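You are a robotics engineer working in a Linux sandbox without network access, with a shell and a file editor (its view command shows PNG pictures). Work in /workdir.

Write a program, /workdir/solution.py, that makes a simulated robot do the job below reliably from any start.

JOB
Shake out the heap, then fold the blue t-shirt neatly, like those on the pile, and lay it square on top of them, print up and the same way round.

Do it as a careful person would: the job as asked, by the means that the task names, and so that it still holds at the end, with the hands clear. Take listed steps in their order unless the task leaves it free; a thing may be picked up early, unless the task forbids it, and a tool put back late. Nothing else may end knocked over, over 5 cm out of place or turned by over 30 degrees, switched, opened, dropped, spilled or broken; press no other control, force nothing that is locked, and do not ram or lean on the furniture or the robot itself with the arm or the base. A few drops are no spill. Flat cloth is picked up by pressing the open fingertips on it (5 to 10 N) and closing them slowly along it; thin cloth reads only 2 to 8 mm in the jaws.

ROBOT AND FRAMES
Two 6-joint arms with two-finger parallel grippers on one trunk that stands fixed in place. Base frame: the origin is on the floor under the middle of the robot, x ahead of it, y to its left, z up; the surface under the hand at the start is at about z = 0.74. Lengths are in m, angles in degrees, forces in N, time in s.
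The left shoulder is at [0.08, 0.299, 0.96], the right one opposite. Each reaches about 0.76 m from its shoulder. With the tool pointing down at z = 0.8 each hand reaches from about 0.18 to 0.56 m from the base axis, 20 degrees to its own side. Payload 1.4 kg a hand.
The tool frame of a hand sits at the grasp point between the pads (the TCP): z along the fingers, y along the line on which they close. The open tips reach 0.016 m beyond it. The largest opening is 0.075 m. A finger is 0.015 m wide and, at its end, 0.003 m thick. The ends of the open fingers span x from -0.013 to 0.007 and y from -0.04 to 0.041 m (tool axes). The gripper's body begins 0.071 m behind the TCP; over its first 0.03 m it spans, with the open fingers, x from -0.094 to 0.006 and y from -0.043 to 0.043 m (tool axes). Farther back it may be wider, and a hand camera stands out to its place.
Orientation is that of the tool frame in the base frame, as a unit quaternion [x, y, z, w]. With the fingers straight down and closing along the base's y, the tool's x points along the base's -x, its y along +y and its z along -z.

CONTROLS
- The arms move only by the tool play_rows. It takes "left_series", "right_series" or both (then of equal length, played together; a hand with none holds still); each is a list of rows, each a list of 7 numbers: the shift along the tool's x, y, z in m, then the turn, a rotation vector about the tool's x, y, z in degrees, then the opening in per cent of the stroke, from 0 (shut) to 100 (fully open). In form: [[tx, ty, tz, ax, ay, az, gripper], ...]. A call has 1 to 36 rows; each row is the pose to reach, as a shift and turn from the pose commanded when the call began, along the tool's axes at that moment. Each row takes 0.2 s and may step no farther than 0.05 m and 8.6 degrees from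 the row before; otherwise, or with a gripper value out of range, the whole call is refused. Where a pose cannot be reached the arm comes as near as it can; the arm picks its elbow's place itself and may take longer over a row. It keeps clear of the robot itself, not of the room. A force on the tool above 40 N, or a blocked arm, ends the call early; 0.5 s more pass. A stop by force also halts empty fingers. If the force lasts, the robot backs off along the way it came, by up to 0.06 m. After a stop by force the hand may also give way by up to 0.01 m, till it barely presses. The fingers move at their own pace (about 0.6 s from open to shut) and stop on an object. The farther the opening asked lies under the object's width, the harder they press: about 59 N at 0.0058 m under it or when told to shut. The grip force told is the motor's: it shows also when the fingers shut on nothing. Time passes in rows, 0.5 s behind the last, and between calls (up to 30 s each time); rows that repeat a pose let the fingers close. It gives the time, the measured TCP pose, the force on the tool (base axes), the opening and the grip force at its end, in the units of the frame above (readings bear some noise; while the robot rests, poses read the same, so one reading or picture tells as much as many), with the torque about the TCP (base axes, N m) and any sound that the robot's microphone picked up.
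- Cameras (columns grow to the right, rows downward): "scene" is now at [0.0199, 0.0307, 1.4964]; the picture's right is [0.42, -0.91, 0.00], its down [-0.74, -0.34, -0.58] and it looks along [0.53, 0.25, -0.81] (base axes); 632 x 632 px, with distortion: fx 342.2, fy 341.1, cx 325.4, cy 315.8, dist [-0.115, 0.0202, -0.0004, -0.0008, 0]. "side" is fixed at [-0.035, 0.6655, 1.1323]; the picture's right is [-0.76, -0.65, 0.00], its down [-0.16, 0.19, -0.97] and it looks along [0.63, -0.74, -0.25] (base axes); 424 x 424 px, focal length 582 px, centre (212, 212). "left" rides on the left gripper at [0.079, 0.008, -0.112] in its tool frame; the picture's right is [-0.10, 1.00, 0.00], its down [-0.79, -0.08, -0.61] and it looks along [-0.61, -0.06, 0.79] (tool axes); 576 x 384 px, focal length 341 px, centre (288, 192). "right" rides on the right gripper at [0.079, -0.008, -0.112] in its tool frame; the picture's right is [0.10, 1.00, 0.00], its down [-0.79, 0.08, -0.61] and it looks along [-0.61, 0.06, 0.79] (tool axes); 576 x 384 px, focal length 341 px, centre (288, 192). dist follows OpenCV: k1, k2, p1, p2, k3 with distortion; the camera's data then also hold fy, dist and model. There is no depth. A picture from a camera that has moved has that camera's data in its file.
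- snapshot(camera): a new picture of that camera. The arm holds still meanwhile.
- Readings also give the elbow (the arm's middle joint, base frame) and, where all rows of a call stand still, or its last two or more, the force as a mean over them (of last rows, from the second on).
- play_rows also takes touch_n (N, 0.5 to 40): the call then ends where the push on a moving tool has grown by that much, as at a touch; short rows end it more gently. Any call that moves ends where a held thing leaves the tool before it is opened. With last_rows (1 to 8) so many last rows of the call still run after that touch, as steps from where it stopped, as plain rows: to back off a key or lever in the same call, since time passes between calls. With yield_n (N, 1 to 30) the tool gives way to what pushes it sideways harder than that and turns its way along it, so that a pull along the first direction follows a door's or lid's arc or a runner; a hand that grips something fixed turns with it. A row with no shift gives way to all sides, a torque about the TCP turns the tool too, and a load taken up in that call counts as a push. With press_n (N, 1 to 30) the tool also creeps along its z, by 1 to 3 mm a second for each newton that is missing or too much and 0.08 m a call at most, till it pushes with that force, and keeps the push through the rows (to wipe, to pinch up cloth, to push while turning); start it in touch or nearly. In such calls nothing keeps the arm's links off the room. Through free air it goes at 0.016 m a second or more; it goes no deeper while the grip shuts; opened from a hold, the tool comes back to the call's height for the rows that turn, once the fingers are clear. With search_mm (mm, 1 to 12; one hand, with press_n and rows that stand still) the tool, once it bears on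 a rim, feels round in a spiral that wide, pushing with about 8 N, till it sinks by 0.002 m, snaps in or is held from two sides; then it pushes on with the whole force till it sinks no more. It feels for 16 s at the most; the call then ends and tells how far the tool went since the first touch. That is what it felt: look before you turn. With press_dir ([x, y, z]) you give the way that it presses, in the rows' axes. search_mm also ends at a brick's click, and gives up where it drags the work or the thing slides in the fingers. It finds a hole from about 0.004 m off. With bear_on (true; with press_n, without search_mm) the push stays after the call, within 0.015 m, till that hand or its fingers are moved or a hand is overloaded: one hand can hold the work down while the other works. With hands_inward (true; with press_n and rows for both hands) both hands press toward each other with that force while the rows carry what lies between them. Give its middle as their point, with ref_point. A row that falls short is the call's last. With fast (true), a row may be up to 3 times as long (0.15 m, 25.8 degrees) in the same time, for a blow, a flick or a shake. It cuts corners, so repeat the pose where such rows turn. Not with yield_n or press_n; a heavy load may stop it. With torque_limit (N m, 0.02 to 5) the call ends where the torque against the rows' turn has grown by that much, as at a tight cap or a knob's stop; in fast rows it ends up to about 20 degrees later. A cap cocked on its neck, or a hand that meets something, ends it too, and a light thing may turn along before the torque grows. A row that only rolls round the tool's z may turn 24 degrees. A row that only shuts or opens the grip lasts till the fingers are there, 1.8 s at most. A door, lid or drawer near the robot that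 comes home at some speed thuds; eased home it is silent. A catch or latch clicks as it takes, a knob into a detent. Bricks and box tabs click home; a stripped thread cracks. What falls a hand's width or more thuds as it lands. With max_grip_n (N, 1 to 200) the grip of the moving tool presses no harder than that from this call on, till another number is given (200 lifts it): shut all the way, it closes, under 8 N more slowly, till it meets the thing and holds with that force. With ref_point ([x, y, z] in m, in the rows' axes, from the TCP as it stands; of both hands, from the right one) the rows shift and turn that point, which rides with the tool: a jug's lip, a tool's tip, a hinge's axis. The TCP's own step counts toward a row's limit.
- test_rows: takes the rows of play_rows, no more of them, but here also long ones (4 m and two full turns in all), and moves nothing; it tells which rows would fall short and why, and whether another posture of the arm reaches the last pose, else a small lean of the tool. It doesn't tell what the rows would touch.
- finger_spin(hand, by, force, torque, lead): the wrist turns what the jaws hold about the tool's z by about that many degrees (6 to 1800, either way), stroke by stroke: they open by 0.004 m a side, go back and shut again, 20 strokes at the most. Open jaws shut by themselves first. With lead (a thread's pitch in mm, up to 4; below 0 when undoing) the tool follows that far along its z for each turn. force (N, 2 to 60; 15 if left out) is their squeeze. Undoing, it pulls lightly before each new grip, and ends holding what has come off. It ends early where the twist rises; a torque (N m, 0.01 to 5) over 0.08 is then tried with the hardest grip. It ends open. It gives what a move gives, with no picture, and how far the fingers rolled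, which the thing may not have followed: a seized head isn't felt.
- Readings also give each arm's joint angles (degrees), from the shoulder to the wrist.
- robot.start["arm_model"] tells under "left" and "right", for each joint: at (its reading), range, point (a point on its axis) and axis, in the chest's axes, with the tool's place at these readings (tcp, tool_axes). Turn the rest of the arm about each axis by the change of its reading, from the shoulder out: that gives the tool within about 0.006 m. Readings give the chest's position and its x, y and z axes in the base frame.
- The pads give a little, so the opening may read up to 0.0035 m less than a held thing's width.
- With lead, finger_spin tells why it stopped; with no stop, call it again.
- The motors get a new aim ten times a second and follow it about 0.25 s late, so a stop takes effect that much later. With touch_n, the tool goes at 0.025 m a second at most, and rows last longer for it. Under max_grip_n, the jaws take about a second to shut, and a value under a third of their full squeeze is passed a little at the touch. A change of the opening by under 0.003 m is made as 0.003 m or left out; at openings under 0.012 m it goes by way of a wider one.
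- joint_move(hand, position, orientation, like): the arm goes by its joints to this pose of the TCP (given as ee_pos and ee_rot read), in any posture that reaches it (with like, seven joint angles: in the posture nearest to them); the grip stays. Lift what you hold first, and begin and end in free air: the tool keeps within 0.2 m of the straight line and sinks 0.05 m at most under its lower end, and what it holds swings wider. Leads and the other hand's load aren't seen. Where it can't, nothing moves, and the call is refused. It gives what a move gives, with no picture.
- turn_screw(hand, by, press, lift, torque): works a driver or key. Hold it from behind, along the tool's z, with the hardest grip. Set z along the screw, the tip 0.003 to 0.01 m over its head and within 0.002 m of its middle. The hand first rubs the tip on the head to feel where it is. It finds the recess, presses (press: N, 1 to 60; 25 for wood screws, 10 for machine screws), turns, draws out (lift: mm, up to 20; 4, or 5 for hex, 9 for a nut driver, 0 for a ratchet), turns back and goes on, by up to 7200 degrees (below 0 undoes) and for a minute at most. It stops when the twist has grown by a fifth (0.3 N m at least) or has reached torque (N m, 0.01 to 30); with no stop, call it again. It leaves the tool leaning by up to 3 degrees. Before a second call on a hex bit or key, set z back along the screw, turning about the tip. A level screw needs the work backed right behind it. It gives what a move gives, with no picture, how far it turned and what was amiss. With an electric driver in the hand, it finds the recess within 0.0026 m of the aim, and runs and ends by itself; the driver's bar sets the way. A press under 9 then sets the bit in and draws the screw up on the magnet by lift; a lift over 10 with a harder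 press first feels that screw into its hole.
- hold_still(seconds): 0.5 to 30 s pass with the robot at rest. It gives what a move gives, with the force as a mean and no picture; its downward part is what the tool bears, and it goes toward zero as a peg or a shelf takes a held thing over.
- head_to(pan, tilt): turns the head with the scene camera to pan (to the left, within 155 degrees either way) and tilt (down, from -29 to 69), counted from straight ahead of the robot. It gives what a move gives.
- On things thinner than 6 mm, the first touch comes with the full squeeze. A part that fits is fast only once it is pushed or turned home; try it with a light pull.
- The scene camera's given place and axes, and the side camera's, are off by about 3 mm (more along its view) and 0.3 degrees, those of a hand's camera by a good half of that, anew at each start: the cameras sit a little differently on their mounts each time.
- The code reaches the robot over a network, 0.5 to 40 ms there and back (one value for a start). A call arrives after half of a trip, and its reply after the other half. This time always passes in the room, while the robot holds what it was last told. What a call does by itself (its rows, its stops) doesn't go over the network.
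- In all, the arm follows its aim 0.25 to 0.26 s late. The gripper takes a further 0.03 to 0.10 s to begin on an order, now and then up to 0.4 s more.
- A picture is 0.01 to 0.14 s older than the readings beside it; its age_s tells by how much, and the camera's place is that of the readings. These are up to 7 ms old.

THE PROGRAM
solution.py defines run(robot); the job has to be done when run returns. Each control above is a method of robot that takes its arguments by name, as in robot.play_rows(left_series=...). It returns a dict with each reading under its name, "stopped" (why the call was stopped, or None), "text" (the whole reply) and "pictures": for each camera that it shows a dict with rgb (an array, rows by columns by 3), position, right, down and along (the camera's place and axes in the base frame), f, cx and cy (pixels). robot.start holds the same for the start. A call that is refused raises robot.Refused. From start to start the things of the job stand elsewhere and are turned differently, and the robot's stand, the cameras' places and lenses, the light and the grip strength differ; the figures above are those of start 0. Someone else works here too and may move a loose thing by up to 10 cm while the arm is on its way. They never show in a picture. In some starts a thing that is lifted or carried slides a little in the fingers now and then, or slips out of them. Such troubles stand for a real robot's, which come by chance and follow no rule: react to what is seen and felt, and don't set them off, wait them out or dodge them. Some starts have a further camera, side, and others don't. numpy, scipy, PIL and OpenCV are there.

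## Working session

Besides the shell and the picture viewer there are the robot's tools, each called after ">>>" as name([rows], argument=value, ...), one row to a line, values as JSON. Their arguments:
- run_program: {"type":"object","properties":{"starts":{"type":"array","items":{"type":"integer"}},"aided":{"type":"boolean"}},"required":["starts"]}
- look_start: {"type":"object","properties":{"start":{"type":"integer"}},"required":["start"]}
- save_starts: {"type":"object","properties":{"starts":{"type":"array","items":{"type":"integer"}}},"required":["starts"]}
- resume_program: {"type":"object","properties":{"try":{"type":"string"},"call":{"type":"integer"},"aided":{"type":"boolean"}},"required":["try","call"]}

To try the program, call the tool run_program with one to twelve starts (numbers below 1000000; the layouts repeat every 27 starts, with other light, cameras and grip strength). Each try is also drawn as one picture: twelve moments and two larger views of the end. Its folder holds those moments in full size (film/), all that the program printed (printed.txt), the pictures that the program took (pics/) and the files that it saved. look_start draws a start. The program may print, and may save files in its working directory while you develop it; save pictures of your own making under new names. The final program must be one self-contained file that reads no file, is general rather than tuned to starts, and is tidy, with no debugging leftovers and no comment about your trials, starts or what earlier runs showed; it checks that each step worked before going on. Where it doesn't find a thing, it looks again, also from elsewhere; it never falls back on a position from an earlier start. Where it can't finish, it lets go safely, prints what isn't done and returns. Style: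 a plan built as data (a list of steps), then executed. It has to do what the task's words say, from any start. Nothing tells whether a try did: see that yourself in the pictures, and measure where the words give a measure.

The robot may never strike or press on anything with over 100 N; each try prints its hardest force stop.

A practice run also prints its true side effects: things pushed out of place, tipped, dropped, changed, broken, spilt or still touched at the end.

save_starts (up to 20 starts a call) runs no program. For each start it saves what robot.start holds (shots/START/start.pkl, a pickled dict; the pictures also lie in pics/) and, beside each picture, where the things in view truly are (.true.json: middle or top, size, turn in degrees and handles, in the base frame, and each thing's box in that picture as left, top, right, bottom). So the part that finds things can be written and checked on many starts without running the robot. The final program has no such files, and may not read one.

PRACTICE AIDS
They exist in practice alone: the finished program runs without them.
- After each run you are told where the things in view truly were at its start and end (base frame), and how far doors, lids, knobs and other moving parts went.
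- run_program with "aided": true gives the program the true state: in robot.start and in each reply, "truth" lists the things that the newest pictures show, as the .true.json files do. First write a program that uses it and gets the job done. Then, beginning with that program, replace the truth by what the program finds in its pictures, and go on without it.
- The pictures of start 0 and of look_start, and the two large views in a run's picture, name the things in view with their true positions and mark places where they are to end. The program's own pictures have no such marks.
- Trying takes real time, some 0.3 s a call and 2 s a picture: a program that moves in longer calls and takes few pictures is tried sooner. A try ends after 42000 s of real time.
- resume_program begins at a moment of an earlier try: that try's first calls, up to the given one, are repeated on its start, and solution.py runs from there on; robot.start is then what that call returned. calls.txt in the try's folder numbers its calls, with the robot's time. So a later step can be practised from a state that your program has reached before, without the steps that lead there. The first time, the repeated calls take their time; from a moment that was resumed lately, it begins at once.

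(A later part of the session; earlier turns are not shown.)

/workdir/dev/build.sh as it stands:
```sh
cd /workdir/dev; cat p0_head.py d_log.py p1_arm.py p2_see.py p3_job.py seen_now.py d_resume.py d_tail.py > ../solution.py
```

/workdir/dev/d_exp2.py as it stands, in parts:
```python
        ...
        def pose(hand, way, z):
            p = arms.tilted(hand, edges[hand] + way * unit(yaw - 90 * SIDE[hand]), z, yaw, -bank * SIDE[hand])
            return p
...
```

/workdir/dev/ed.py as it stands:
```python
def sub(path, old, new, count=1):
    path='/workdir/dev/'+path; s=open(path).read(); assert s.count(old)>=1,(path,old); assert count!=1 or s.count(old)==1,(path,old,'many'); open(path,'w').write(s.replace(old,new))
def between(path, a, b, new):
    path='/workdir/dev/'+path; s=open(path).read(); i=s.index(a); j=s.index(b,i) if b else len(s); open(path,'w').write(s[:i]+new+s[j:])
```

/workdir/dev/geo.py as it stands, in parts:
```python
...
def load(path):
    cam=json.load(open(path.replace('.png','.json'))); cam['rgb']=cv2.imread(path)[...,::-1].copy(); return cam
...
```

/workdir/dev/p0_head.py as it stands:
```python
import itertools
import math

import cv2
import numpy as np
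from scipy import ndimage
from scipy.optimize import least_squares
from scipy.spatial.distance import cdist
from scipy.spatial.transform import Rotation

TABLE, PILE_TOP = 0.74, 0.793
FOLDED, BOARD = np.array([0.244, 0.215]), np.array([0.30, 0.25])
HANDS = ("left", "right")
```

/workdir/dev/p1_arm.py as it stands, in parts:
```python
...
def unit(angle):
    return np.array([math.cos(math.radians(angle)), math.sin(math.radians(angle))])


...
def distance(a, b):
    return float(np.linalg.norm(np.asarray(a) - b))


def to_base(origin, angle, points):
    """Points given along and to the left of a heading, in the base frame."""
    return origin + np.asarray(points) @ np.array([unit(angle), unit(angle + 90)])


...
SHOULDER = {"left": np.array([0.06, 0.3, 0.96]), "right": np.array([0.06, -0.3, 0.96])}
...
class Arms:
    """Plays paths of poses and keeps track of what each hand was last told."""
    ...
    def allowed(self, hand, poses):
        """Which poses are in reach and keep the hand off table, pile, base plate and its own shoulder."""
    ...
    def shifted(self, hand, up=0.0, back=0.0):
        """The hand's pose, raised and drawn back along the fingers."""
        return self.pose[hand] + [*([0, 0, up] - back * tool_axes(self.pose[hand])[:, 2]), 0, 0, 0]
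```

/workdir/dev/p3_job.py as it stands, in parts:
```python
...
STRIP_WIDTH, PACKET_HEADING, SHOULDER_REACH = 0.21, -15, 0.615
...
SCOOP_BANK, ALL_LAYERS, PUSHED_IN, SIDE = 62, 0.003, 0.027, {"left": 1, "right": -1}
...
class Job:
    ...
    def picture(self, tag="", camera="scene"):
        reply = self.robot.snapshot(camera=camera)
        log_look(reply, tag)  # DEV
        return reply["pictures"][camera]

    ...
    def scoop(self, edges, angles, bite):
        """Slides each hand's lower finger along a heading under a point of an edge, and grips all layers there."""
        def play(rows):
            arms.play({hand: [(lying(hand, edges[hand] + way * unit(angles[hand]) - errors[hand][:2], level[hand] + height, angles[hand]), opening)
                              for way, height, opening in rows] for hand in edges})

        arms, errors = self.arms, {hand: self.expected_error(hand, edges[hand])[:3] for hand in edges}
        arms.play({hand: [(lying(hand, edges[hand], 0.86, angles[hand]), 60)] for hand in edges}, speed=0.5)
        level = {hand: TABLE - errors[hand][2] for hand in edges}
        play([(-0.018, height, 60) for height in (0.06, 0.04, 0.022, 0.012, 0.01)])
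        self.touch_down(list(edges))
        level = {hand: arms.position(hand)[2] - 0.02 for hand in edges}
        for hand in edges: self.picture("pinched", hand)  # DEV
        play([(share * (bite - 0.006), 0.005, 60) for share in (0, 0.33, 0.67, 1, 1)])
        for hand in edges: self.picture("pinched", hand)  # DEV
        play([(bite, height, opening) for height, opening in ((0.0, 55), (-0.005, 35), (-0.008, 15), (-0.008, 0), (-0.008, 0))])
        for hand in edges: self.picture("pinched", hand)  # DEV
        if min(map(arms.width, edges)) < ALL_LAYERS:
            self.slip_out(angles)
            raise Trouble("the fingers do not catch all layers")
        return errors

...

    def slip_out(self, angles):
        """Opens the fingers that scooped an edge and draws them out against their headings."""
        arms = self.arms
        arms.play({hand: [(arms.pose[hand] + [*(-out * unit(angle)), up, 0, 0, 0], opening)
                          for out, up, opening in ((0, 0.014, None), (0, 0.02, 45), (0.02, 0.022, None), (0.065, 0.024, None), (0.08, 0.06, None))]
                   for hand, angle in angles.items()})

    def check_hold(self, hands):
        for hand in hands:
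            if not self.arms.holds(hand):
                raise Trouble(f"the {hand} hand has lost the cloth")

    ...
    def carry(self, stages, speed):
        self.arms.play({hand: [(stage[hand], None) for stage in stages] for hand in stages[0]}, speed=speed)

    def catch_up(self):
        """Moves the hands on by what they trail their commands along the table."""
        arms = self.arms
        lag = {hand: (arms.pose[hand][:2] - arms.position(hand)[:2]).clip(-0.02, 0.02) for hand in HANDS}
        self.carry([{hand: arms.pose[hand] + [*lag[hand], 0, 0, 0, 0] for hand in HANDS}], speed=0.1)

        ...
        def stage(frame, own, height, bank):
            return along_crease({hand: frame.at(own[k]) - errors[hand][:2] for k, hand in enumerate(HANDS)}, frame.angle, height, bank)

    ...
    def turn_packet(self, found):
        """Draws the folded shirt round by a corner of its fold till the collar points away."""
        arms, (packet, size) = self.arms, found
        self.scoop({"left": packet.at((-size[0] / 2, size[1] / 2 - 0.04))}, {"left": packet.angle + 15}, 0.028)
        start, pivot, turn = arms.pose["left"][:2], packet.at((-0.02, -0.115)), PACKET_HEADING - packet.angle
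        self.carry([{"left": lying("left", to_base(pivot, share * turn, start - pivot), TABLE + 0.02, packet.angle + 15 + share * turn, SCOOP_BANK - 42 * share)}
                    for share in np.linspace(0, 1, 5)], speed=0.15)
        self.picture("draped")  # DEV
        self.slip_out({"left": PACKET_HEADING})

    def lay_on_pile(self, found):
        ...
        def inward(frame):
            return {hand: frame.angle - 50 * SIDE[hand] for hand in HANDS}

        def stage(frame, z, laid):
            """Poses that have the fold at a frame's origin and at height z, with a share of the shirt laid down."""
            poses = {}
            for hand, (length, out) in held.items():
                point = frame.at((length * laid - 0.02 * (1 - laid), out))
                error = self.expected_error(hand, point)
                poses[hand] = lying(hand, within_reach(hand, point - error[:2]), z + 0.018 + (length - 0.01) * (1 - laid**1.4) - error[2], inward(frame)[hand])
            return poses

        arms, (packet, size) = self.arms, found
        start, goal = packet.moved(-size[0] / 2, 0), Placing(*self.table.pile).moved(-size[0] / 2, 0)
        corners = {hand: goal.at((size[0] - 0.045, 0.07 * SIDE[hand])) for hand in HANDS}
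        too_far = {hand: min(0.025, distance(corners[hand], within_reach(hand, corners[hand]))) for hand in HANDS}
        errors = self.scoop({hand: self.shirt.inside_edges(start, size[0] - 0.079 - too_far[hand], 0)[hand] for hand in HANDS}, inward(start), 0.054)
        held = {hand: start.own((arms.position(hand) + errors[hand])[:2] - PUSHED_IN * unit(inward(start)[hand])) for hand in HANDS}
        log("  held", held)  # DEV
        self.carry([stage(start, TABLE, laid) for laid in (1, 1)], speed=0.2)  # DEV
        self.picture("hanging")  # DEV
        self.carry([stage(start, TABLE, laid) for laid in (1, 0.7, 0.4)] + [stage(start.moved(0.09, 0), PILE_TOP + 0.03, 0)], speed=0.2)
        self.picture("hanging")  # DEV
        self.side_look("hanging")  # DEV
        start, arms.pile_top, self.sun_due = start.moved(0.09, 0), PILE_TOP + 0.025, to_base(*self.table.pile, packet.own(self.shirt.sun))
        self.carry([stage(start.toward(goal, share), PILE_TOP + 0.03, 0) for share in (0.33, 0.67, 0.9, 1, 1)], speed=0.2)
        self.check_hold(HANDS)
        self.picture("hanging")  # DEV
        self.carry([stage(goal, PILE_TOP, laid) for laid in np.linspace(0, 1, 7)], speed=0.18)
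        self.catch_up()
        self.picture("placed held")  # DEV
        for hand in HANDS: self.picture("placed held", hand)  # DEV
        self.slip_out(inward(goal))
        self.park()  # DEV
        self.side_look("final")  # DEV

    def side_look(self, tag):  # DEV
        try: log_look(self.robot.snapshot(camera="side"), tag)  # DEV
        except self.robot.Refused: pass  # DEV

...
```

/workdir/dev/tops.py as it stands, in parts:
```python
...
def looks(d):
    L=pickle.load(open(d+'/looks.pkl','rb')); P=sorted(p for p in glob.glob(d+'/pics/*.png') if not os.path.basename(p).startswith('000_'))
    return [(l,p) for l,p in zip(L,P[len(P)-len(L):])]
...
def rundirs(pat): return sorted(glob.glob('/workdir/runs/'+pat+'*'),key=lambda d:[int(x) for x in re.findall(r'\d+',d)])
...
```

View /workdir/tmp/a.jpg

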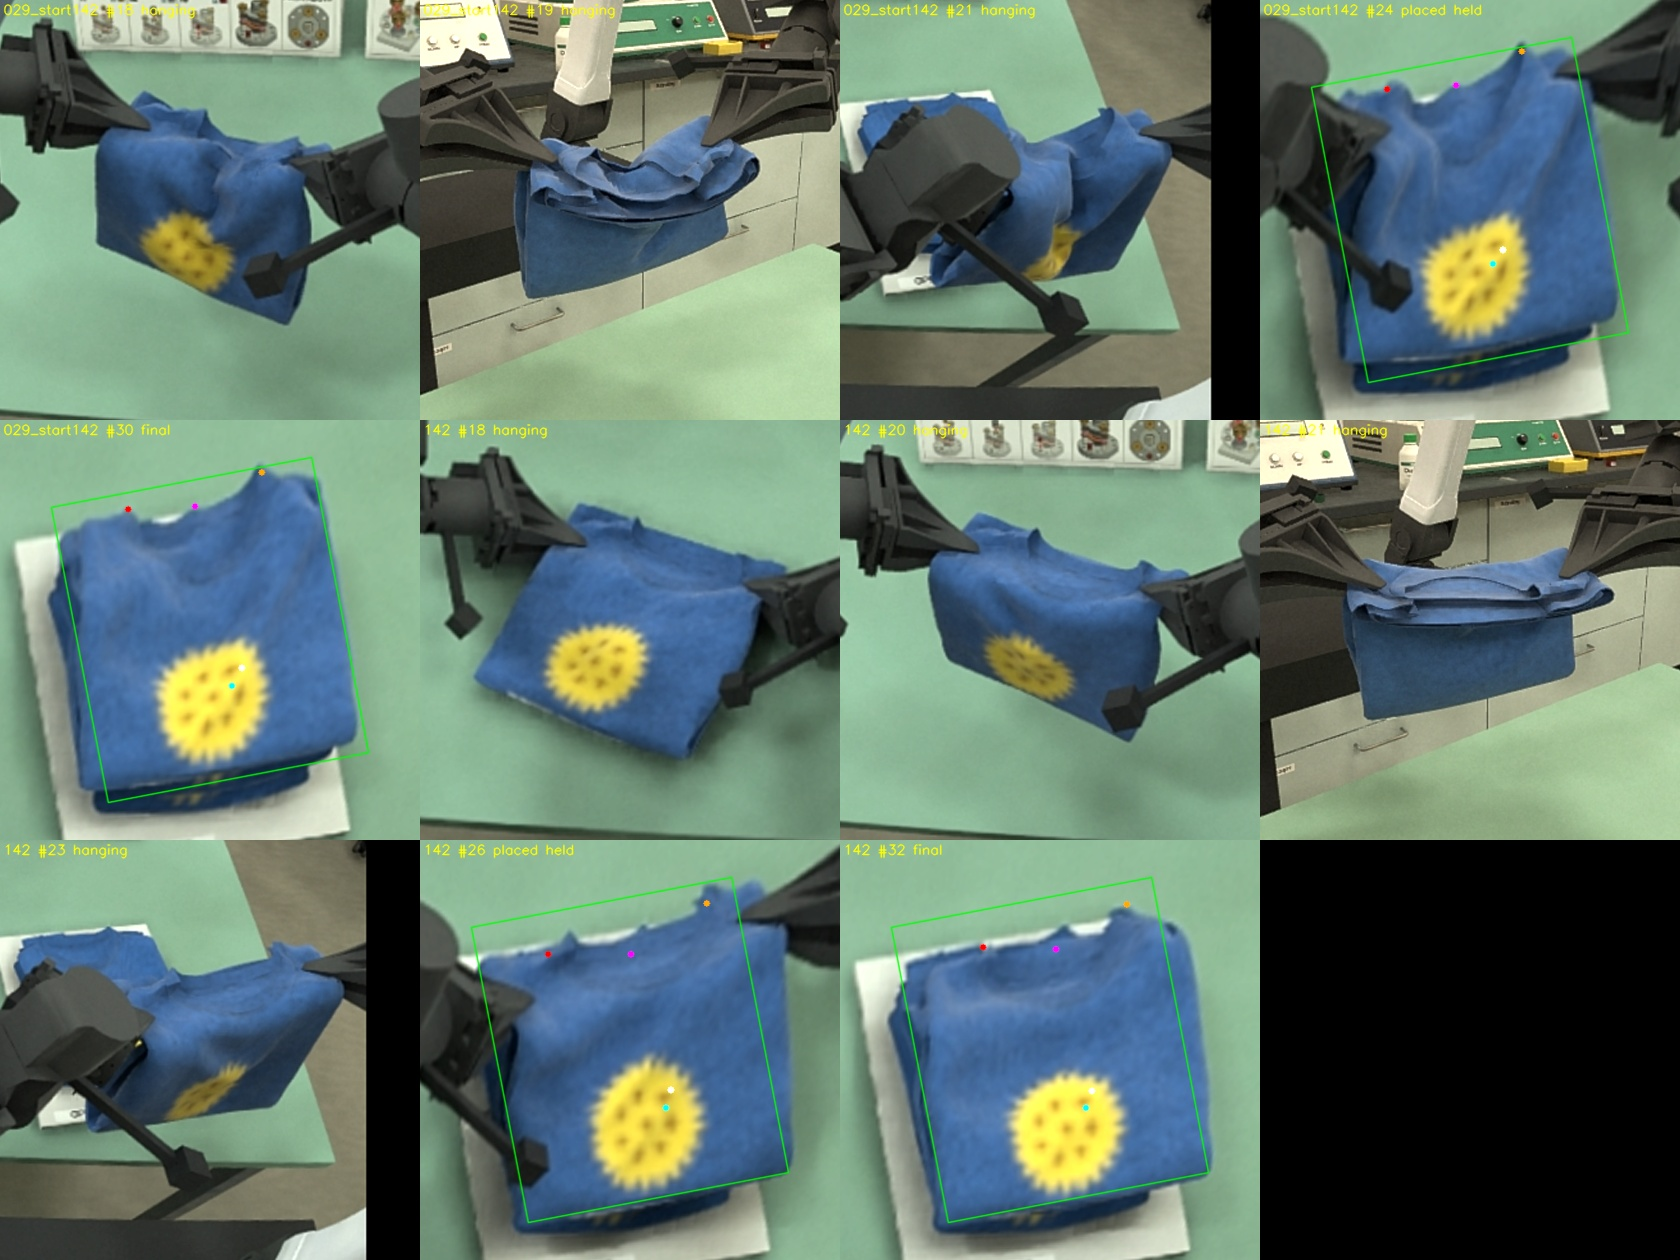

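```bash
cd /workdir; ls runs/030_start142/film; python3 -c "
from PIL import Image
import glob
for p in sorted(glob.glob('runs/030_start142/film/*'))[-3:]: print(p, Image.open(p).size)
"; grep -E "packet|pile " runs/030_start142/log.txt | cut -c1-250; grep "LOOK final" runs/030_start142/log.txt | tail -1; python3 - <<'EOF'
import pickle
L=pickle.load(open('/workdir/runs/030_start142/looks.pkl','rb'))
for l in (L[1],L[-1]):
    for t in l['truth']: print(t)
EOF
```

```text
00_158s.png
01_158s.png
02_161s.png
03_162s.png
04_174s.png
05_175s.png
06_175s.png
07_178s.png
08_182s.png
09_186s.png
10_190s.png
11_190s.png
runs/030_start142/film/09_186s.png (640, 400)
runs/030_start142/film/10_190s.png (640, 400)
runs/030_start142/film/11_190s.png (640, 400)
STEP find the pile and the shirt t 158.3
  pile (array([ 0.476, -0.278]), 11.65005219380624)
  packet [0.471 0.121] -17.671407042551824 [0.239 0.225] fill 0.96 out 0.002 [-0.058  0.011]
STEP lay it on the pile t 159.9
  #32 LOOK final {'centre': [0.457, -0.282, 0.808], 'top_z': 0.84, 'own_corners': [[0.559, -0.22, 0.801], [0.594, -0.336, 0.807], [0.429, -0.303, 0.806], [0.443, -0.308, 0.812]], 'lies_open': 0.28, 'neck': [0.558, -0.279, 0.8]}
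{'name': 'blue t-shirt', 'centre': [0.458, 0.122, 0.752], 'corners': [[0.55, -0.018, 0.753], [0.61, 0.184, 0.742], [0.392, 0.256, 0.758], [0.33, 0.057, 0.766]], 'top_z': 0.774, 'own_corners': [[0.593, 0.127, 0.747], [0.558, 0.018, 0.757], [0.415, 0.121, 0.754], [0.447, 0.088, 0.76]], 'lies_open': 0.29, 'neck': [0.565, 0.079, 0.746]}
{'name': 'folded blue t-shirt', 'centre': [0.476, -0.274, 0.783], 'size': [0.215, 0.244, 0.021], 'yaw': -79.0, 'tilt': 0, 'foot_top_z': [0.773, 0.793]}
{'name': 'folded blue t-shirt', 'centre': [0.469, -0.27, 0.762], 'size': [0.215, 0.244, 0.021], 'yaw': -82.0, 'tilt': 0, 'foot_top_z': [0.752, 0.773]}
{'name': 'shirt board', 'centre': [0.465, -0.275, 0.746], 'size': [0.25, 0.3, 0.012], 'yaw': -80.0, 'tilt': 0, 'foot_top_z': [0.74, 0.752]}
{'name': 'blue t-shirt', 'centre': [0.457, -0.282, 0.808], 'corners': [[0.374, -0.401, 0.811], [0.593, -0.365, 0.796], [0.543, -0.158, 0.807], [0.339, -0.189, 0.802]], 'top_z': 0.84, 'own_corners': [[0.559, -0.22, 0.801], [0.594, -0.336, 0.807], [0.429, -0.303, 0.806], [0.443, -0.308, 0.812]], 'lies_open': 0.28, 'neck': [0.558, -0.279, 0.8]}
{'name': 'folded blue t-shirt', 'centre': [0.476, -0.274, 0.783], 'size': [0.215, 0.244, 0.021], 'yaw': -79.0, 'tilt': 0, 'foot_top_z': [0.773, 0.793]}
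{'name': 'folded blue t-shirt', 'centre': [0.469, -0.27, 0.762], 'size': [0.215, 0.244, 0.021], 'yaw': -82.0, 'tilt': 0, 'foot_top_z': [0.752, 0.773]}
{'name': 'shirt board', 'centre': [0.465, -0.275, 0.746], 'size': [0.25, 0.3, 0.012], 'yaw': -80.0, 'tilt': 0, 'foot_top_z': [0.74, 0.752]}
```

```bash
cd /workdir; cat > dev/judge.py <<'EOF'
"""judge.py RUN: true corners of the shirt in the true pile's frame (mm), and packet sizes"""
import sys,pickle,numpy as np,math
sys.path.insert(0,'/workdir/dev')
from tops import rundirs
np.set_printoptions(linewidth=200)
for pat in sys.argv[1:]:
  for d in rundirs(pat):
    L=pickle.load(open(d+'/looks.pkl','rb')); pile=None; out=[]
    for l in L:
        T=l['truth'] or []
        p=[t for t in T if t['name'].startswith('folded') and t['centre'][2]>0.775]
        if p: pile=p[0]
        s=[t for t in T if t['name']=='blue t-shirt']
        if not s or 'corners' not in s[0] or l['tag'] not in('packet','final','placed held','smoothed'): continue
        s=s[0]; c=np.array(s['corners'])[:,:2]; sides=np.linalg.norm(c-np.roll(c,1,0),axis=1)
        if l['tag']=='packet': line=f"packet sides {(sides*1000).round().astype(int)} high {1000*(s['top_z']-0.74):.0f}"
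        else:
            a=math.radians((pile['yaw']+90+90)%180-90); R=np.array([[math.cos(a),-math.sin(a)],[math.sin(a),math.cos(a)]])
            own=lambda q:((np.array(q)[...,:2]-pile['centre'][:2])@R*1000).round().astype(int)
            line=f"{l['tag']} corners {sorted(own(c).tolist(),key=lambda q:(q[0]>0,q[1]))} neck {own(s['neck'])} hem {own(s['own_corners'][:2]).tolist()} high {1000*(s['top_z']-0.793):.0f} mean {1000*(s['centre'][2]-0.793):.0f}"
        if not out or out[-1]!=line: out.append(line)
    if out: print(d.split('/')[-1]); print('\n'.join('   '+o for o in out))
EOF
python3 dev/judge.py 028 029 030; cat > /tmp/e.py <<'EOF'
exec(open('/workdir/dev/ed.py').read())
f='p3_job.py'
between(f,'    def slip_out(','    def check_hold','''    def slip_out(self, angles):
        """Opens the fingers that scooped an edge and draws them out along these headings."""
        arms = self.arms
        arms.play({hand: [(arms.pose[hand] + [*(out * unit(angle)), up, 0, 0, 0], opening)
                          for out, up, opening in ((0, 0.005, 30), (0, 0.01, 30), (0.005, 0.011, 30), (0.025, 0.012, 30), (0.06, 0.013, 30), (0.08, 0.05, 30))]
                   for hand, angle in angles.items()})

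''')
sub(f,'self.slip_out(angles)','self.slip_out({hand: angle + 180 for hand, angle in angles.items()})')
sub(f,'self.slip_out({"left": PACKET_HEADING})','self.slip_out({"left": PACKET_HEADING + 180})')
sub(f,'self.slip_out(inward(goal))','self.slip_out({hand: goal.angle + 90 * SIDE[hand] for hand in HANDS})')
sub(f,'def stage(frame, z, laid):','def stage(frame, z, laid, bank=SCOOP_BANK):')
sub(f,'- error[2], inward(frame)[hand])','- error[2], inward(frame)[hand], bank)')
sub(f,'size[0] - 0.079 - too_far','size[0] - 0.066 - too_far')
sub(f,'''        self.carry([stage(start, TABLE, laid) for laid in (1, 1)], speed=0.2)  # DEV
        self.picture("hanging")  # DEV
''','')
sub(f,'''        self.carry([stage(goal, PILE_TOP, laid) for laid in np.linspace(0, 1, 7)], speed=0.18)
        self.catch_up()
''','''        self.carry([stage(goal, PILE_TOP + 0.018 * laid, laid, SCOOP_BANK + 14 * laid) for laid in np.linspace(0, 1, 7)], speed=0.18)
        self.catch_up()
        self.carry([{hand: arms.shifted(hand, up=-0.018) for hand in HANDS}], speed=0.1)
        self.side_look("placed held")  # DEV
''')
EOF
python3 /tmp/e.py && sh dev/build.sh && python3 dev/mock2.py 7 all "lay it on the pile" | tail -30 | cut -c1-200
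```

```text
028_start135
   packet sides [227 201 211 202] high 38
   packet sides [232 203 211 196] high 37
   placed held corners [[-139, -60], [-147, 104], [106, -86], [86, 93]] neck [ 93 -39] hem [[50, 70], [-133, 111]] high 66 mean 18
   placed held corners [[-139, -60], [-147, 105], [106, -86], [86, 93]] neck [ 93 -39] hem [[50, 70], [-133, 111]] high 66 mean 18
   placed held corners [[-124, -76], [-147, 105], [106, -86], [86, 93]] neck [ 93 -38] hem [[50, 70], [-133, 111]] high 66 mean 18
   final corners [[-137, -63], [-148, 104], [103, -91], [73, 109]] neck [ 97 -29] hem [[45, 70], [-133, 112]] high 53 mean 14
028_start137
   packet sides [222 218 222 209] high 41
   packet sides [226 220 229 202] high 39
   placed held corners [[-92, -96], [-86, 122], [112, -72], [96, 102]] neck [100   5] hem [[101, 62], [79, -21]] high 55 mean 19
   placed held corners [[-92, -96], [-85, 123], [112, -72], [97, 102]] neck [101   6] hem [[101, 62], [79, -21]] high 55 mean 19
   placed held corners [[-92, -96], [-85, 123], [112, -72], [97, 102]] neck [101   6] hem [[102, 63], [79, -21]] high 55 mean 19
   final corners [[-93, -97], [-88, 122], [111, -67], [108, 100]] neck [97  6] hem [[102, 61], [81, -19]] high 50 mean 18
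028_start139
   packet sides [228 206 223 204] high 39
   packet sides [231 208 228 202] high 37
   placed held corners [[-101, -108], [-92, 98], [98, -88], [111, 77]] neck [90 -5] hem [[82, 56], [91, -30]] high 49 mean 17
   final corners [[-98, -111], [-110, 94], [117, -65], [95, 110]] neck [101  20] hem [[88, 73], [98, -17]] high 39 mean 16
028_start141
   packet sides [223 194 215 211] high 46
028_start142
   packet sides [230 208 223 214] high 36
   packet sides [232 211 230 208] high 34
   placed held corners [[-129, -76], [-145, 103], [98, -78], [107, 99]] neck [106  -8] hem [[100, 69], [-115, 103]] high 64 mean 16
   placed held corners [[-129, -76], [-145, 103], [98, -78], [108, 99]] neck [106  -8] hem [[101, 69], [-115, 103]] high 64 mean 16
   placed held corners [[-129, -76], [-145, 103], [98, -78], [108, 100]] neck [106  -8] hem [[101, 69], [-115, 103]] high 63 mean 16
   final corners [[-131, -76], [-144, 102], [97, -84], [112, 98]] neck [107  -9] hem [[102, 70], [-115, 103]] high 52 mean 13
028_start143
   packet sides [211 233 209 233] high 51
   packet sides [235 212 240 206] high 48
   placed held corners [[-72, -88], [-100, 112], [84, -81], [109, 87]] neck [66 -9] hem [[121, 66], [87, -66]] high 62 mean 17
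   placed held corners [[-72, -88], [-100, 112], [85, -82], [109, 87]] neck [66 -8] hem [[121, 66], [87, -66]] high 62 mean 17
   placed held corners [[-72, -88], [-100, 112], [85, -82], [109, 87]] neck [66 -8] hem [[121, 66], [87, -67]] high 63 mean 17
   final corners [[-76, -97], [-104, 112], [103, -65], [110, 91]] neck [111  14] hem [[120, 66], [87, -67]] high 55 mean 16
028_start151
   packet sides [232 204 220 203] high 39
   packet sides [234 208 236 200] high 38
   placed held corners [[-130, -60], [-135, 97], [81, -97], [92, 89]] neck [ 93 -15] hem [[77, 71], [-121, 58]] high 58 mean 19
   placed held corners [[-130, -60], [-135, 97], [82, -99], [93, 88]] neck [ 93 -15] hem [[77, 71], [-121, 58]] high 58 mean 19
   final corners [[-127, -60], [-139, 96], [88, -93], [77, 116]] neck [95 -4] hem [[68, 92], [-121, 58]] high 54 mean 18
028_start158
   packet sides [207 225 217 217] high 59
029_start142
   placed held corners [[-109, -95], [-99, 121], [116, -96], [107, 86]] neck [101  -8] hem [[109, 47], [119, -66]] high 61 mean 19
   placed held corners [[-109, -95], [-99, 121], [116, -96], [107, 86]] neck [101  -7] hem [[109, 47], [119, -66]] high 61 mean 19
   final corners [[-112, -95], [-102, 122], [113, -94], [99, 104]] neck [100  -7] hem [[109, 46], [118, -66]] high 47 mean 16
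030_start142
   placed held corners [[-122, -106], [-119, 110], [102, -123], [83, 110]] neck [ 76 -16] hem [[89, 50], [105, -84]] high 61 mean 22
   placed held corners [[-122, -106], [-119, 110], [101, -123], [83, 110]] neck [ 77 -15] hem [[89, 50], [105, -84]] high 61 mean 22
   placed held corners [[-123, -105], [-119, 110], [101, -123], [83, 110]] neck [ 77 -15] hem [[88, 50], [105, -84]] high 61 mean 22
   final corners [[-124, -105], [-118, 110], [97, -112], [88, 101]] neck [ 80 -21] hem [[92, 37], [104, -83]] high 47 mean 15
survey ok 2s cpu0.5 d0 a0 g35 | fetch ok 13s cpu0.1 d0 a33 g35 | shake ok 15s cpu0.1 d0 a22 g35 | spread ok 30s cpu0.3 d0 a24 g35 | hem1 ok 32s cpu0.3 d18 a49 g35 | swing ok 15s cpu0.3 d12 a43 g35 | b
```

>>> resume_program(try="028_start142", call=103, aided=true)

```text
start 142: the program ran to its end; ended at 190 s after 32 calls; force stops 0; side effects: none; picture: runs/031_start142/film.png
truly, at the start (base frame, m): blue t-shirt middle [0.52, 0.311, 0.775], its own corners (two of the hem, then the upper outer ends) [[0.525, 0.391, 0.742], [0.543, 0.316, 0.741], [0.422, 0.294, 0.741], [0.593, 0.372, 0.743]], the middle of its top edge [0.467, 0.22, 0.741], 17% lying open; folded blue t-shirt middle [0.476, -0.274, 0.783], turned -79.0 degrees; folded blue t-shirt middle [0.469, -0.27, 0.762], turned -82.0 degrees; shirt board middle [0.465, -0.275, 0.746], turned -80.0 degrees
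truly, at the end (base frame, m): blue t-shirt middle [0.449, -0.267, 0.808], its own corners (two of the hem, then the upper outer ends) [[0.558, -0.211, 0.801], [0.601, -0.335, 0.808], [0.403, -0.285, 0.807], [0.441, -0.291, 0.81]], the middle of its top edge [0.545, -0.267, 0.799], 29% lying open; folded blue t-shirt middle [0.476, -0.274, 0.783], turned -79.0 degrees; folded blue t-shirt middle [0.469, -0.27, 0.762], turned -82.0 degrees; shirt board middle [0.465, -0.275, 0.746], turned -80.0 degrees
```

```bash
cd /workdir; python3 dev/judge.py 031; S=420 C=3 python3 dev/all.py 031 "hanging,hanging:side,placed held,placed held:side,final" 142; grep -A70 "STEP lay it" runs/031_start142/log.txt | cut -c1-170 | grep -v LOOK | tail -30
```

```text
031_start142
   placed held corners [[-143, -73], [-81, 129], [98, -117], [84, 112]] neck [69 -8] hem [[90, 46], [91, -92]] high 55 mean 18
   placed held corners [[-143, -73], [-81, 129], [97, -117], [84, 112]] neck [69 -7] hem [[90, 46], [91, -92]] high 55 mean 18
   placed held corners [[-143, -73], [-81, 129], [98, -117], [84, 112]] neck [69 -8] hem [[90, 46], [91, -92]] high 55 mean 18
   placed held corners [[-143, -73], [-81, 129], [97, -118], [84, 112]] neck [69 -8] hem [[90, 46], [91, -92]] high 56 mean 18
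   final corners [[-143, -73], [-81, 129], [98, -117], [85, 111]] neck [69 -6] hem [[93, 46], [111, -84]] high 51 mean 15
  #11 t=167.8 real=17 rows=5
      l [0.572 0.162 0.746] y22 t0 b-62 err=[ 1 10 14] F=[-9  2  5] w=45.0
      r [0.529 0.028 0.754] y-58 t0 b62 err=[ 4 -1 16] F=[-6 -4  6] w=44.5
  #14 t=174.2 real=79 rows=5
      l [0.575 0.156 0.733] y22 t0 b-62 err=[ 2  3 13] F=[-8  1  5] w=6.5
      r [0.535 0.032 0.741] y-58 t0 b62 err=[ 3 -1 14] F=[-4 -3  4] w=4.0
  held {'left': array([0.191, 0.094]), 'right': array([ 0.193, -0.089])}
  #17 t=177.1 real=112 rows=11
      l [0.451 0.221 1.02 ] y22 t0 b-62 err=[  4  -1 -12] F=[ 0 -1 -2] w=6.5
      r [0.397 0.054 1.03 ] y-58 t0 b62 err=[2 7 0] F=[ 0  1 -4] w=4.0
  #20 t=180.6 real=150 rows=14
      l [ 0.316 -0.215  1.02 ] y52 t0 b-62 err=[-2  1  3] F=[-3  7 -2] w=6.5
      r [ 0.36  -0.391  1.03 ] y-34 t6 b62 err=[-4  8 -2] F=[-4  8 -3] w=4.0
  #22 t=183.9 real=207 rows=13
      l [ 0.523 -0.174  0.827] y52 t0 b-76 err=[-7 -2 -2] F=[-6  2  4] w=6.5
      r [ 0.568 -0.348  0.835] y-28 t0 b76 err=[-6  4 -2] F=[-8  8  2] w=4.0
  #23 t=184.8 real=224 rows=1
      l [ 0.53  -0.172  0.827] y52 t0 b-76 err=[-7 -7  9] F=[-6  2  4] w=6.5
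      r [ 0.575 -0.352  0.835] y-28 t0 b76 err=[-2  3  2] F=[-10   9   3] w=4.0
  #24 t=185.5 real=243 rows=1
      l [ 0.53  -0.172  0.809] y52 t0 b-76 err=[-8 -6  4] F=[-6  2  4] w=6.5
      r [ 0.575 -0.352  0.817] y-28 t0 b76 err=[-5  5  3] F=[-10   8   2] w=4.0
  #29 t=187.5 real=285 rows=6
      l [ 0.514 -0.094  0.859] y52 t0 b-76 err=[  4   0 -14] F=[ 3 -3 -3] w=22.5
      r [ 0.591 -0.43   0.867] y-34 t6 b76 err=[ -5   5 -14] F=[ 5 -8 -3] w=22.0
  #30 t=189.6 real=291 rows=8
      l [0.17  0.55  0.965] y60 t5 b0 err=[15  3 -2] F=[-2 -1 -3] w=37.5
      r [ 0.17  -0.55   0.965] y-60 t5 b0 err=[16 -1  0] F=[ 2 -4  3] w=37.0
  stack [-0.022 -0.006] [-0.01   0.032] sun 0.0063 [-0.028  0.02 ]
END 189.6
```

View /workdir/tmp/a.jpg

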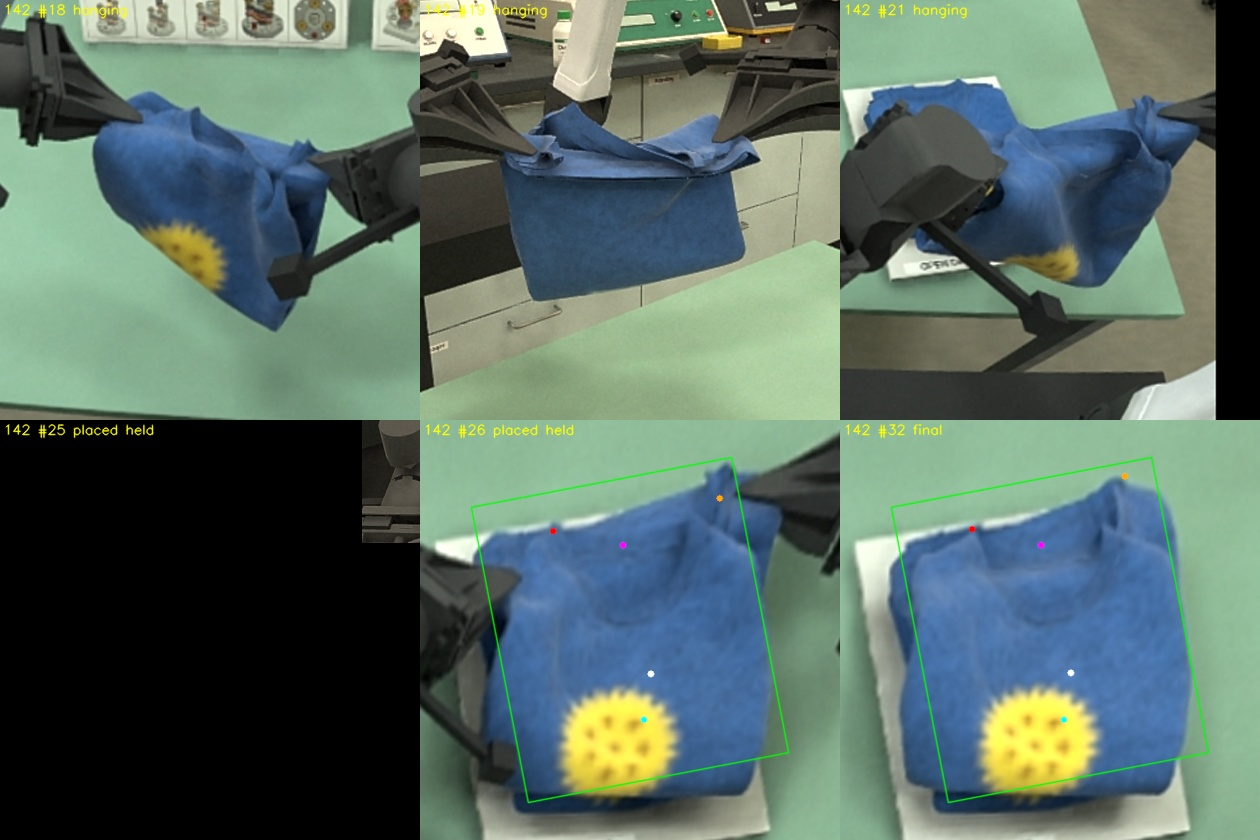

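```bash
cd /workdir; for d in runs/02[5-8]_start*; do grep -B6 "^  held" $d/log.txt | grep -E "^      [lr] " | sed "s#^ *#$(basename $d) #" | awk '{printf "%s %s %s   ", $1,$2,$NF} END {if (NR) print ""}'; done; cat dev/lab.py | head -30; python3 - <<'EOF'
import pickle,sys
sys.path.insert(0,'/workdir/dev')
P=pickle.load(open('/workdir/dev/piles.pkl','rb')); print(type(P), list(P.items())[:2] if isinstance(P,dict) else P[:2])
EOF
```

```text
026_start0 r w=44.4   026_start0 r w=4.0   
027_start112 l w=4.4   027_start112 r w=4.2   
028_start135 l w=7.2   028_start135 r w=3.4   
028_start137 l w=6.3   028_start137 r w=4.8   
028_start139 l w=6.2   028_start139 r w=6.2   
028_start142 l w=7.5   028_start142 r w=3.0   
028_start143 l w=4.4   028_start143 r w=4.4   
028_start151 l w=6.0   028_start151 r w=4.1   
import sys,time; sys.path.insert(0,'/workdir/dev')
from tops import looks,sheet,rundirs,glob,pickle,os,re
import geo
def load(p):
    cam=geo.load(p); return {a:(np.array(b) if isinstance(b,list) else b) for a,b in cam.items()}
exec(''.join(open('/workdir/dev/'+f).read() for f in ('p0_head.py','p1_arm.py','p2_see.py')))
def log(*a): LAST[:]=a
LAST=[]
np.set_printoptions(precision=3,suppress=True,linewidth=200)
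class Canvas:
    def __init__(s,cam,xr=(0.14,0.86),yr=(-0.22,0.62),res=0.0026,z=0.744,text=''):
        s.im=geo.top(cam,xr=xr,yr=yr,res=res,grid=False,z=z); s.xr,s.yr,s.res=xr,yr,res; s.row=14
        if text: s.text(text)
    def px(s,q): q=np.asarray(q); return np.stack([(s.yr[1]-q[...,1])/s.res,(s.xr[1]-q[...,0])/s.res],-1).round().astype(np.int32)
    def line(s,Q,c,closed=False): cv2.polylines(s.im,[s.px(Q)],closed,c,1,cv2.LINE_AA)
    def dot(s,q,c,r=3): cv2.circle(s.im,tuple(map(int,s.px(np.asarray(q)[:2]))),r,c,-1)
    def text(s,t,c=(255,255,0)): cv2.putText(s.im,t,(3,s.row),0,0.45,c,1,cv2.LINE_AA); s.row+=15
    def truth(s,l):
        t=[t for t in (l['truth'] or []) if t['name']=='blue t-shirt']
        if t:
            for q,c in zip(t[0]['own_corners']+[t[0]['neck']],[(255,0,0),(255,128,0),(0,255,255),(255,255,255),(255,0,255)]): s.dot(q,c)
<class 'dict'> [(0, (array([ 0.491, -0.302]), 4.0)), (1, (array([ 0.435, -0.306]), -14.0))]
```

```bash
cd /workdir; cat > /tmp/r.py <<'EOF'
exec(open('/workdir/dev/lab.py').read())
P=pickle.load(open('/workdir/dev/piles.pkl','rb'))
SIDE={"left":1,"right":-1}
def lying(hand, point, z, angle, bank=62): return np.array([*point, z, angle + 90 * SIDE[hand], 0, -bank * SIDE[hand]])
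A=Arms.__new__(Arms); A.pile_top=PILE_TOP+0.02
def rng(hand,pile,along,z,bank,out=0.09):
    A.pile=pile; th=np.arange(-60,111,5); p=to_base(*pile,(along,out*SIDE[hand]))
    ok=A.allowed(hand,np.array([lying(hand,p,z,pile[1]-t*SIDE[hand],bank) for t in th]))
    return f"{th[ok].min():4d}..{th[ok].max():3d}" if ok.any() else "   none  "
for k,(c,h) in sorted(P.items()):
    print(f"{k:2d} {c} {h:5.0f} ", *[f"{hand[0]}: hang {rng(hand,(c,h),-0.12,1.0,62)} mid {rng(hand,(c,h),-0.03,0.93,62)} end {rng(hand,(c,h),0.055,0.82,70)} |" for hand in HANDS], "r high", rng("right",(c,h),0.045,0.85,75,0.085), round(distance(to_base(c,h,(0.055,-0.09)),SHOULDER['right'][:2]),3))
EOF
python3 /tmp/r.py
```

```text
 0 [ 0.491 -0.302]     4  l: hang   35..110 mid   25.. 95 end   15.. 80 | r: hang  -45.. 45 mid  -45.. 55 end  -45.. 55 | r high  -50.. 55 0.5
 1 [ 0.435 -0.306]   -14  l: hang   15..100 mid   10.. 85 end    0.. 65 | r: hang    5.. 60 mid    5.. 75 end  -30.. 75 | r high  -35.. 75 0.42
 2 [ 0.433 -0.323]   -23  l: hang    5.. 85 mid    0.. 70 end  -10.. 50 | r: hang   15.. 70 mid   15.. 85 end  -25.. 80 | r high  -30.. 80 0.409
 3 [ 0.489 -0.269]    11  l: hang   40..110 mid   35..110 end   20..100 | r: hang  -50.. 45 mid  -45.. 55 end  -50.. 55 | r high  -55.. 55 0.502
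 4 [ 0.392 -0.326]    -1  l: hang   40..110 mid   30..105 end   15.. 95 | r: hang  -20.. 35 mid  -10.. 55 end  -45.. 60 | r high    5.. 60 0.403
 5 [ 0.4  -0.28]    -2  l: hang   35..110 mid   25..110 end   15..100 | r: hang   -5.. 45 mid    0.. 65 end  -40.. 70 | r high   15.. 65 0.398
 6 [ 0.441 -0.328]   -19  l: hang   10.. 90 mid    5.. 70 end   -5.. 50 | r: hang    5.. 65 mid  -25.. 80 end  -30.. 80 | r high  -35.. 75 0.424
 7 [ 0.476 -0.274]    11  l: hang   45..110 mid   35..110 end   20..100 | r: hang  -50.. 40 mid  -45.. 55 end  -50.. 55 | r high  -55.. 55 0.49
 8 [ 0.705 -0.126]    34  l: hang   45..105 mid   35.. 95 end   25.. 85 | r: hang  -60.. 15 mid  -55..  5 end  -60..-15 | r high  -60.. -5 0.751
 9 [ 0.409 -0.284]    -8  l: hang   25..110 mid   20..100 end    5.. 85 | r: hang    5.. 50 mid    5.. 75 end  -35.. 75 | r high   20.. 70 0.399
10 [ 0.401 -0.295]    -4  l: hang   35..110 mid   25..105 end   10.. 95 | r: hang   -5.. 45 mid    0.. 65 end  -40.. 70 | r high  -45.. 65 0.4
11 [ 0.44  -0.289]     9  l: hang   45..110 mid   35..110 end   25..105 | r: hang  -50.. 40 mid  -45.. 55 end  -50.. 55 | r high  -55.. 55 0.454
12 [ 0.468 -0.272]    14  l: hang   45..110 mid   40..110 end   25..105 | r: hang  -55.. 40 mid  -50.. 50 end  -50.. 55 | r high  -55.. 50 0.485
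13 [ 0.728 -0.138]    45  l: hang   55..105 mid   50..100 end   35.. 95 | r: hang  -60..-10 mid  -60..-20 end    none   | r high  -60..-35 0.783
14 [ 0.394 -0.287]     0  l: hang   40..110 mid   30..110 end   15..100 | r: hang  -10.. 40 mid   -5.. 65 end    5.. 65 | r high   10.. 65 0.397
15 [ 0.73  -0.143]    59  l: hang   80..100 mid   65..110 end   50..110 | r: hang  -60..-35 mid  -60..-45 end    none   | r high  -60..-60 0.791
16 [ 0.498 -0.261]    26  l: hang   60..110 mid   50..110 end   35..110 | r: hang  -60.. 30 mid  -60.. 40 end  -60.. 40 | r high  -60.. 40 0.527
17 [ 0.472 -0.29 ]    12  l: hang   45..110 mid   35..110 end   25..100 | r: hang  -55.. 40 mid  -50.. 50 end  -55.. 50 | r high  -55.. 50 0.489
18 [ 0.397 -0.284]     0  l: hang   40..110 mid   30..110 end   15..100 | r: hang  -10.. 40 mid   -5.. 65 end    5.. 65 | r high   10.. 65 0.399
19 [ 0.465 -0.294]     1  l: hang   35..110 mid   25..100 end   10.. 85 | r: hang  -40.. 50 mid  -40.. 60 end  -45.. 65 | r high  -50.. 60 0.469
20 [ 0.437 -0.294]    -3  l: hang   30..110 mid   25..100 end   10.. 85 | r: hang  -15.. 50 mid  -35.. 65 end  -40.. 65 | r high  -45.. 65 0.436
21 [ 0.437 -0.292]    20  l: hang   60..110 mid   50..110 end   35..110 | r: hang  -60.. 25 mid  -60.. 40 end  -60.. 45 | r high  -60.. 45 0.463
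22 [ 0.443 -0.306]     0  l: hang   35..110 mid   25..100 end   15.. 85 | r: hang  -40.. 45 mid  -40.. 60 end  -45.. 65 | r high  -50.. 60 0.448
23 [ 0.723 -0.091]    37  l: hang   45..110 mid   35..100 end   25.. 85 | r: hang  -60.. 10 mid  -55.. -5 end    none   | r high  -55..-20 0.78
24 [ 0.45  -0.296]    -2  l: hang   30..110 mid   25.. 95 end   10.. 85 | r: hang  -35.. 50 mid  -35.. 65 end  -40.. 65 | r high  -45.. 65 0.45
26 [ 0.439 -0.287]    14  l: hang   50..110 mid   40..110 end   30..110 | r: hang  -55.. 35 mid  -50.. 50 end  -55.. 55 | r high  -60.. 50 0.458
```

```bash
cd /workdir; for d in runs/028_start*; do grep -A22 "STEP turn it round" $d/log.txt | grep -E "^      [lr] " | awk '{printf "%s ", $NF} END {if (NR) print ""}'; done; cat > /tmp/e.py <<'EOF'
exec(open('/workdir/dev/ed.py').read())
f='p3_job.py'
sub(f,'size[0] - 0.066 - too_far','size[0] - 0.079 - too_far')
EOF
python3 /tmp/e.py && sh dev/build.sh; cat dev/mock2.py
```

```text
w=46.0 w=46.0 w=45.6 w=46.0 w=6.1 w=5.7 w=33.8 w=36.9 
w=45.3 w=45.3 w=45.0 w=45.3 w=6.3 w=6.0 w=33.9 w=36.9 
w=45.6 w=45.6 w=45.2 w=45.6 w=9.0 w=9.0 w=33.9 w=37.1 
w=45.2 w=45.2 w=45.0 w=45.2 w=6.5 w=6.0 w=34.0 w=37.0 
w=43.4 w=43.2 w=43.2 w=43.4 w=6.8 w=6.4 w=33.6 w=36.4 
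w=44.7 w=44.5 w=44.4 w=44.7 w=6.9 w=6.4 w=33.5 w=36.5 
"""Kinematic stand-in with synthetic pictures: runs every step of the plan."""
import sys,pickle,glob,json,os,numpy as np,cv2,time
from scipy.spatial.transform import Rotation as Rot
sys.path.insert(0,'/workdir/dev')
def loadcam(p):
    cam=json.load(open(p.replace('.png','.json'))); cam={k:(np.array(v) if isinstance(v,list) else v) for k,v in cam.items()}; cam['rgb']=cv2.imread(p)[...,::-1].copy(); return cam
class Mock:
    class Refused(Exception): pass
    def __init__(s,start,pic):
        s.start=pickle.load(open(f'/workdir/shots/{start}/start.pkl','rb')); s.r={k:v for k,v in s.start.items() if k!='pictures'}; s.pic=pic; s.r['stopped']=None; s.r['text']=''
    def play_rows(s,fast=False,**kw):
        n=0
        for h in ('left','right'):
            rows=kw.get(h+'_series')
            if not rows: continue
            assert 1<=len(rows)<=36; n=len(rows); prev=np.zeros(7); k=3 if fast else 1
            for r in rows:
                r=np.array(r); assert np.linalg.norm(r[:3]-prev[:3])<=0.05*k,(r,prev)
                a=np.degrees((Rot.from_rotvec(prev[3:6],degrees=True).inv()*Rot.from_rotvec(r[3:6],degrees=True)).magnitude()); assert a<=8.6*k,(a,r,prev); prev=r
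            R=Rot.from_quat(s.r[h+'_ee_rot']); s.r[h+'_ee_pos']=list(np.array(s.r[h+'_ee_pos'])+R.apply(r[:3])); s.r[h+'_ee_rot']=list((R*Rot.from_rotvec(r[3:6],degrees=True)).as_quat())
            s.r[h+'_gripper_width']=max(0.006,r[6]*0.00075)
        s.r['time']=round(s.r['time']+0.2*n+0.6,1)
        return dict(s.r,pictures={})
    def joint_move(s,hand,position,orientation):
        s.r[hand+'_ee_pos']=position; s.r[hand+'_ee_rot']=orientation; return dict(s.r,pictures={})
    def head_to(s,**kw): return dict(s.r,pictures={})
    def hold_still(s,**kw): return dict(s.r,pictures={})
    def snapshot(s,camera):
        if camera=='side': raise s.Refused()
        return dict(s.r,pictures={camera:loadcam(s.pic)})
if __name__=='__main__':
    src=open('/workdir/solution.py').read()
    os.makedirs('/workdir/tmp/mock',exist_ok=True); os.chdir('/workdir/tmp/mock')
    if os.path.exists('log.txt'): os.remove('log.txt')
    g={}; exec(compile(src,'/workdir/solution.py','exec'),g)
    class Fake:
        def __init__(s,st):
            GRID=g['GRID']; t=[t for f in glob.glob(f'/workdir/shots/{st}/pics/*.true.json') for t in json.load(open(f))['things'] if t['name']=='folded blue t-shirt' and t['centre'][2]>0.775]
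            s.pile=(np.array(t[0]['centre'][:2]),(t[0]['yaw']+90+90)%180-90) if t else (np.array([0.725,-0.13]),45.)
            rot=st in (8,13,15,23,25)
            s.top=((GRID.sum(-1)>0.31)&(GRID.sum(-1)<1.15)&(GRID[...,0]>0.18)) if rot else ((GRID[...,0]>(0.26 if s.pile[0][0]>0.46 else 0.21))&(GRID[...,0]<0.8)&(abs(GRID[...,1]-0.03)<0.55))
            s.top_depth=g['Shape'](s.top).depth
            s.free=g['Shape'](s.top&~np.all(np.abs(g['to_local'](*s.pile,GRID)+[0.008,0])<g['BOARD']/2+0.004,axis=-1))
        def find_pile(s,cam): return s.pile
    RealTable=g['Table']
    for st in map(int,sys.argv[1].split(',')):
        pic=f'/workdir/keep/survey/{st}.png'
        g['Table']=RealTable if os.path.exists(pic) else (lambda cam:Fake(st))
        if not os.path.exists(pic): pic=f'/workdir/shots/{st}/pics/000_scene.png'
        g['LOG']['limit']=1e9
        job=g['Job'](g['Counting'](Mock(st,pic)))
        def synth(poly,frame,up=True,sun=None):
            m=np.zeros(g['CELLS'],np.uint8); P=((frame.at(np.array(poly))-g['CORNER'])/g['CELL'])[:,::-1].round().astype(np.int32); cv2.fillPoly(m,[P],1)
            sh=g['Shape'](m>0); sh.sun=frame.at(sun or g['SUN']) if up else None; sh.sun_area=0.006*up; sh.marks={}; g['reading_error']=lambda *a:np.zeros(6); job.table.shirt=lambda cam,z=0,behind_arms=0:sh; job.shirt=sh; return sh
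        half=[g[k] for k in ('BACK_NECK','COLLAR','SEAM','CUFF_TOP','CUFF_LOW','ARMPIT','HEM')]
        full=half+[(a,-b) for a,b in half[::-1]]
        DEV=[]
        orig=job.arms.resolved
        def spy(w):
            p,gap=orig(w)
            for h in w: DEV.append((h[0],np.linalg.norm((p[h]-w[h])[:3]),np.linalg.norm((p[h]-w[h])[3:]),gap,np.array(w[h]),p[h]))
            return p,gap
        job.arms.resolved=spy
        def step(name,f):
            t=time.process_time(); t0=job.arms.reading['time']; g['log']('STEP',name); DEV.clear()
            try: f(); res='ok'
            except g['Trouble'] as e: res='TROUBLE '+str(e)
            job.let_go()
            print(name,res,'%.0fs cpu%.1f'%(job.arms.reading['time']-t0,time.process_time()-t),'d%.0f a%.0f g%.0f'%(1000*max(d[1] for d in DEV),max(d[2] for d in DEV),1000*min(d[3] for d in DEV)) if DEV else '',end=' | ',flush=True)
            if name in sys.argv[2:]:
                print()
                for d in DEV:
                    if d[1]>0.001 or d[2]>8: print('   ',d[0],d[4].round(2),(d[5]-d[4]).round(3),'%.3f'%d[3])
        step('survey',lambda:job.survey(0)); g['LOG']['tag']='x'; job.look()
        if 'all' in sys.argv:
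            job.shirt=None; step('fetch',lambda:job.fetch(0))
            synth(full,job.flat,False); step('shake',lambda:job.shake_out(0)); job.hem_toward=job.flat.angle; step('spread',lambda:job.spread(0))
            def hem1():
                job.lay_across({'left':job.spreading.at((0.45,0.33)),'right':job.spreading.at((0.02,0.04))}); job.park()
                job.lay_by_hem({'left':job.spreading.at((0.4,0.27)),'right':job.spreading.at((0.1,0.27))}); job.park()
            step('hem1',hem1); step('swing',lambda:job.lay_by_hem(job.shows_hem())); step('back',lambda:job.turn_on_back(job.lies_flat()))
        synth(full,job.flat,True); job.layings=1
        step('far',lambda:job.fold_far_side(job.lies_on_back()))
        synth([(0.02,0),(0,0.057),(0.018,0.103),(0.47,0.103)]+[(a,-b) for a,b in half[::-1]],job.face_down,False); step('near',lambda:job.fold_near_side(job.has_one_side_in()))
        st_=job.strip.moved(job.strip.own(job.face_down.origin)[0],0)
        rect=[(0.01,0.1),(0.47,0.1),(0.47,-0.1),(0.01,-0.1)]
        synth(rect,st_,False); step('closer',lambda:job.draw_closer(job.is_strip()))
        st_=g['Placing'](st_.at((0.39,0)),st_.angle+6).moved(-0.39,0)
        synth(rect,st_,False); step('half',lambda:job.fold_in_half(job.is_strip()))
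        synth([(0,0.1),(0.24,0.1),(0.24,-0.1),(0,-0.1)],g['Placing'](st_.at((0.42,0)),st_.angle+180)); step('turn',lambda:job.turn_packet(job.is_packet()))
        pv=st_.at((0.28,-0.115)); tn=g['PACKET_HEADING']-st_.angle
        synth([(0,0.1),(0.24,0.1),(0.24,-0.1),(0,-0.1)],g['Placing'](g['to_base'](pv,tn,st_.at((0.42,0))-pv),st_.angle+180+tn)); step('pile',lambda:job.lay_on_pile(job.packet_points_away()))
        print('LAYOUT',st,'flat',job.flat.origin.round(2),job.flat.angle,end=' ')
        print('down',job.face_down.origin.round(2),job.face_down.angle,'strip',job.strip.origin.round(2),job.strip.angle,'pile',job.table.pile[0].round(2),round(job.table.pile[1]))
```

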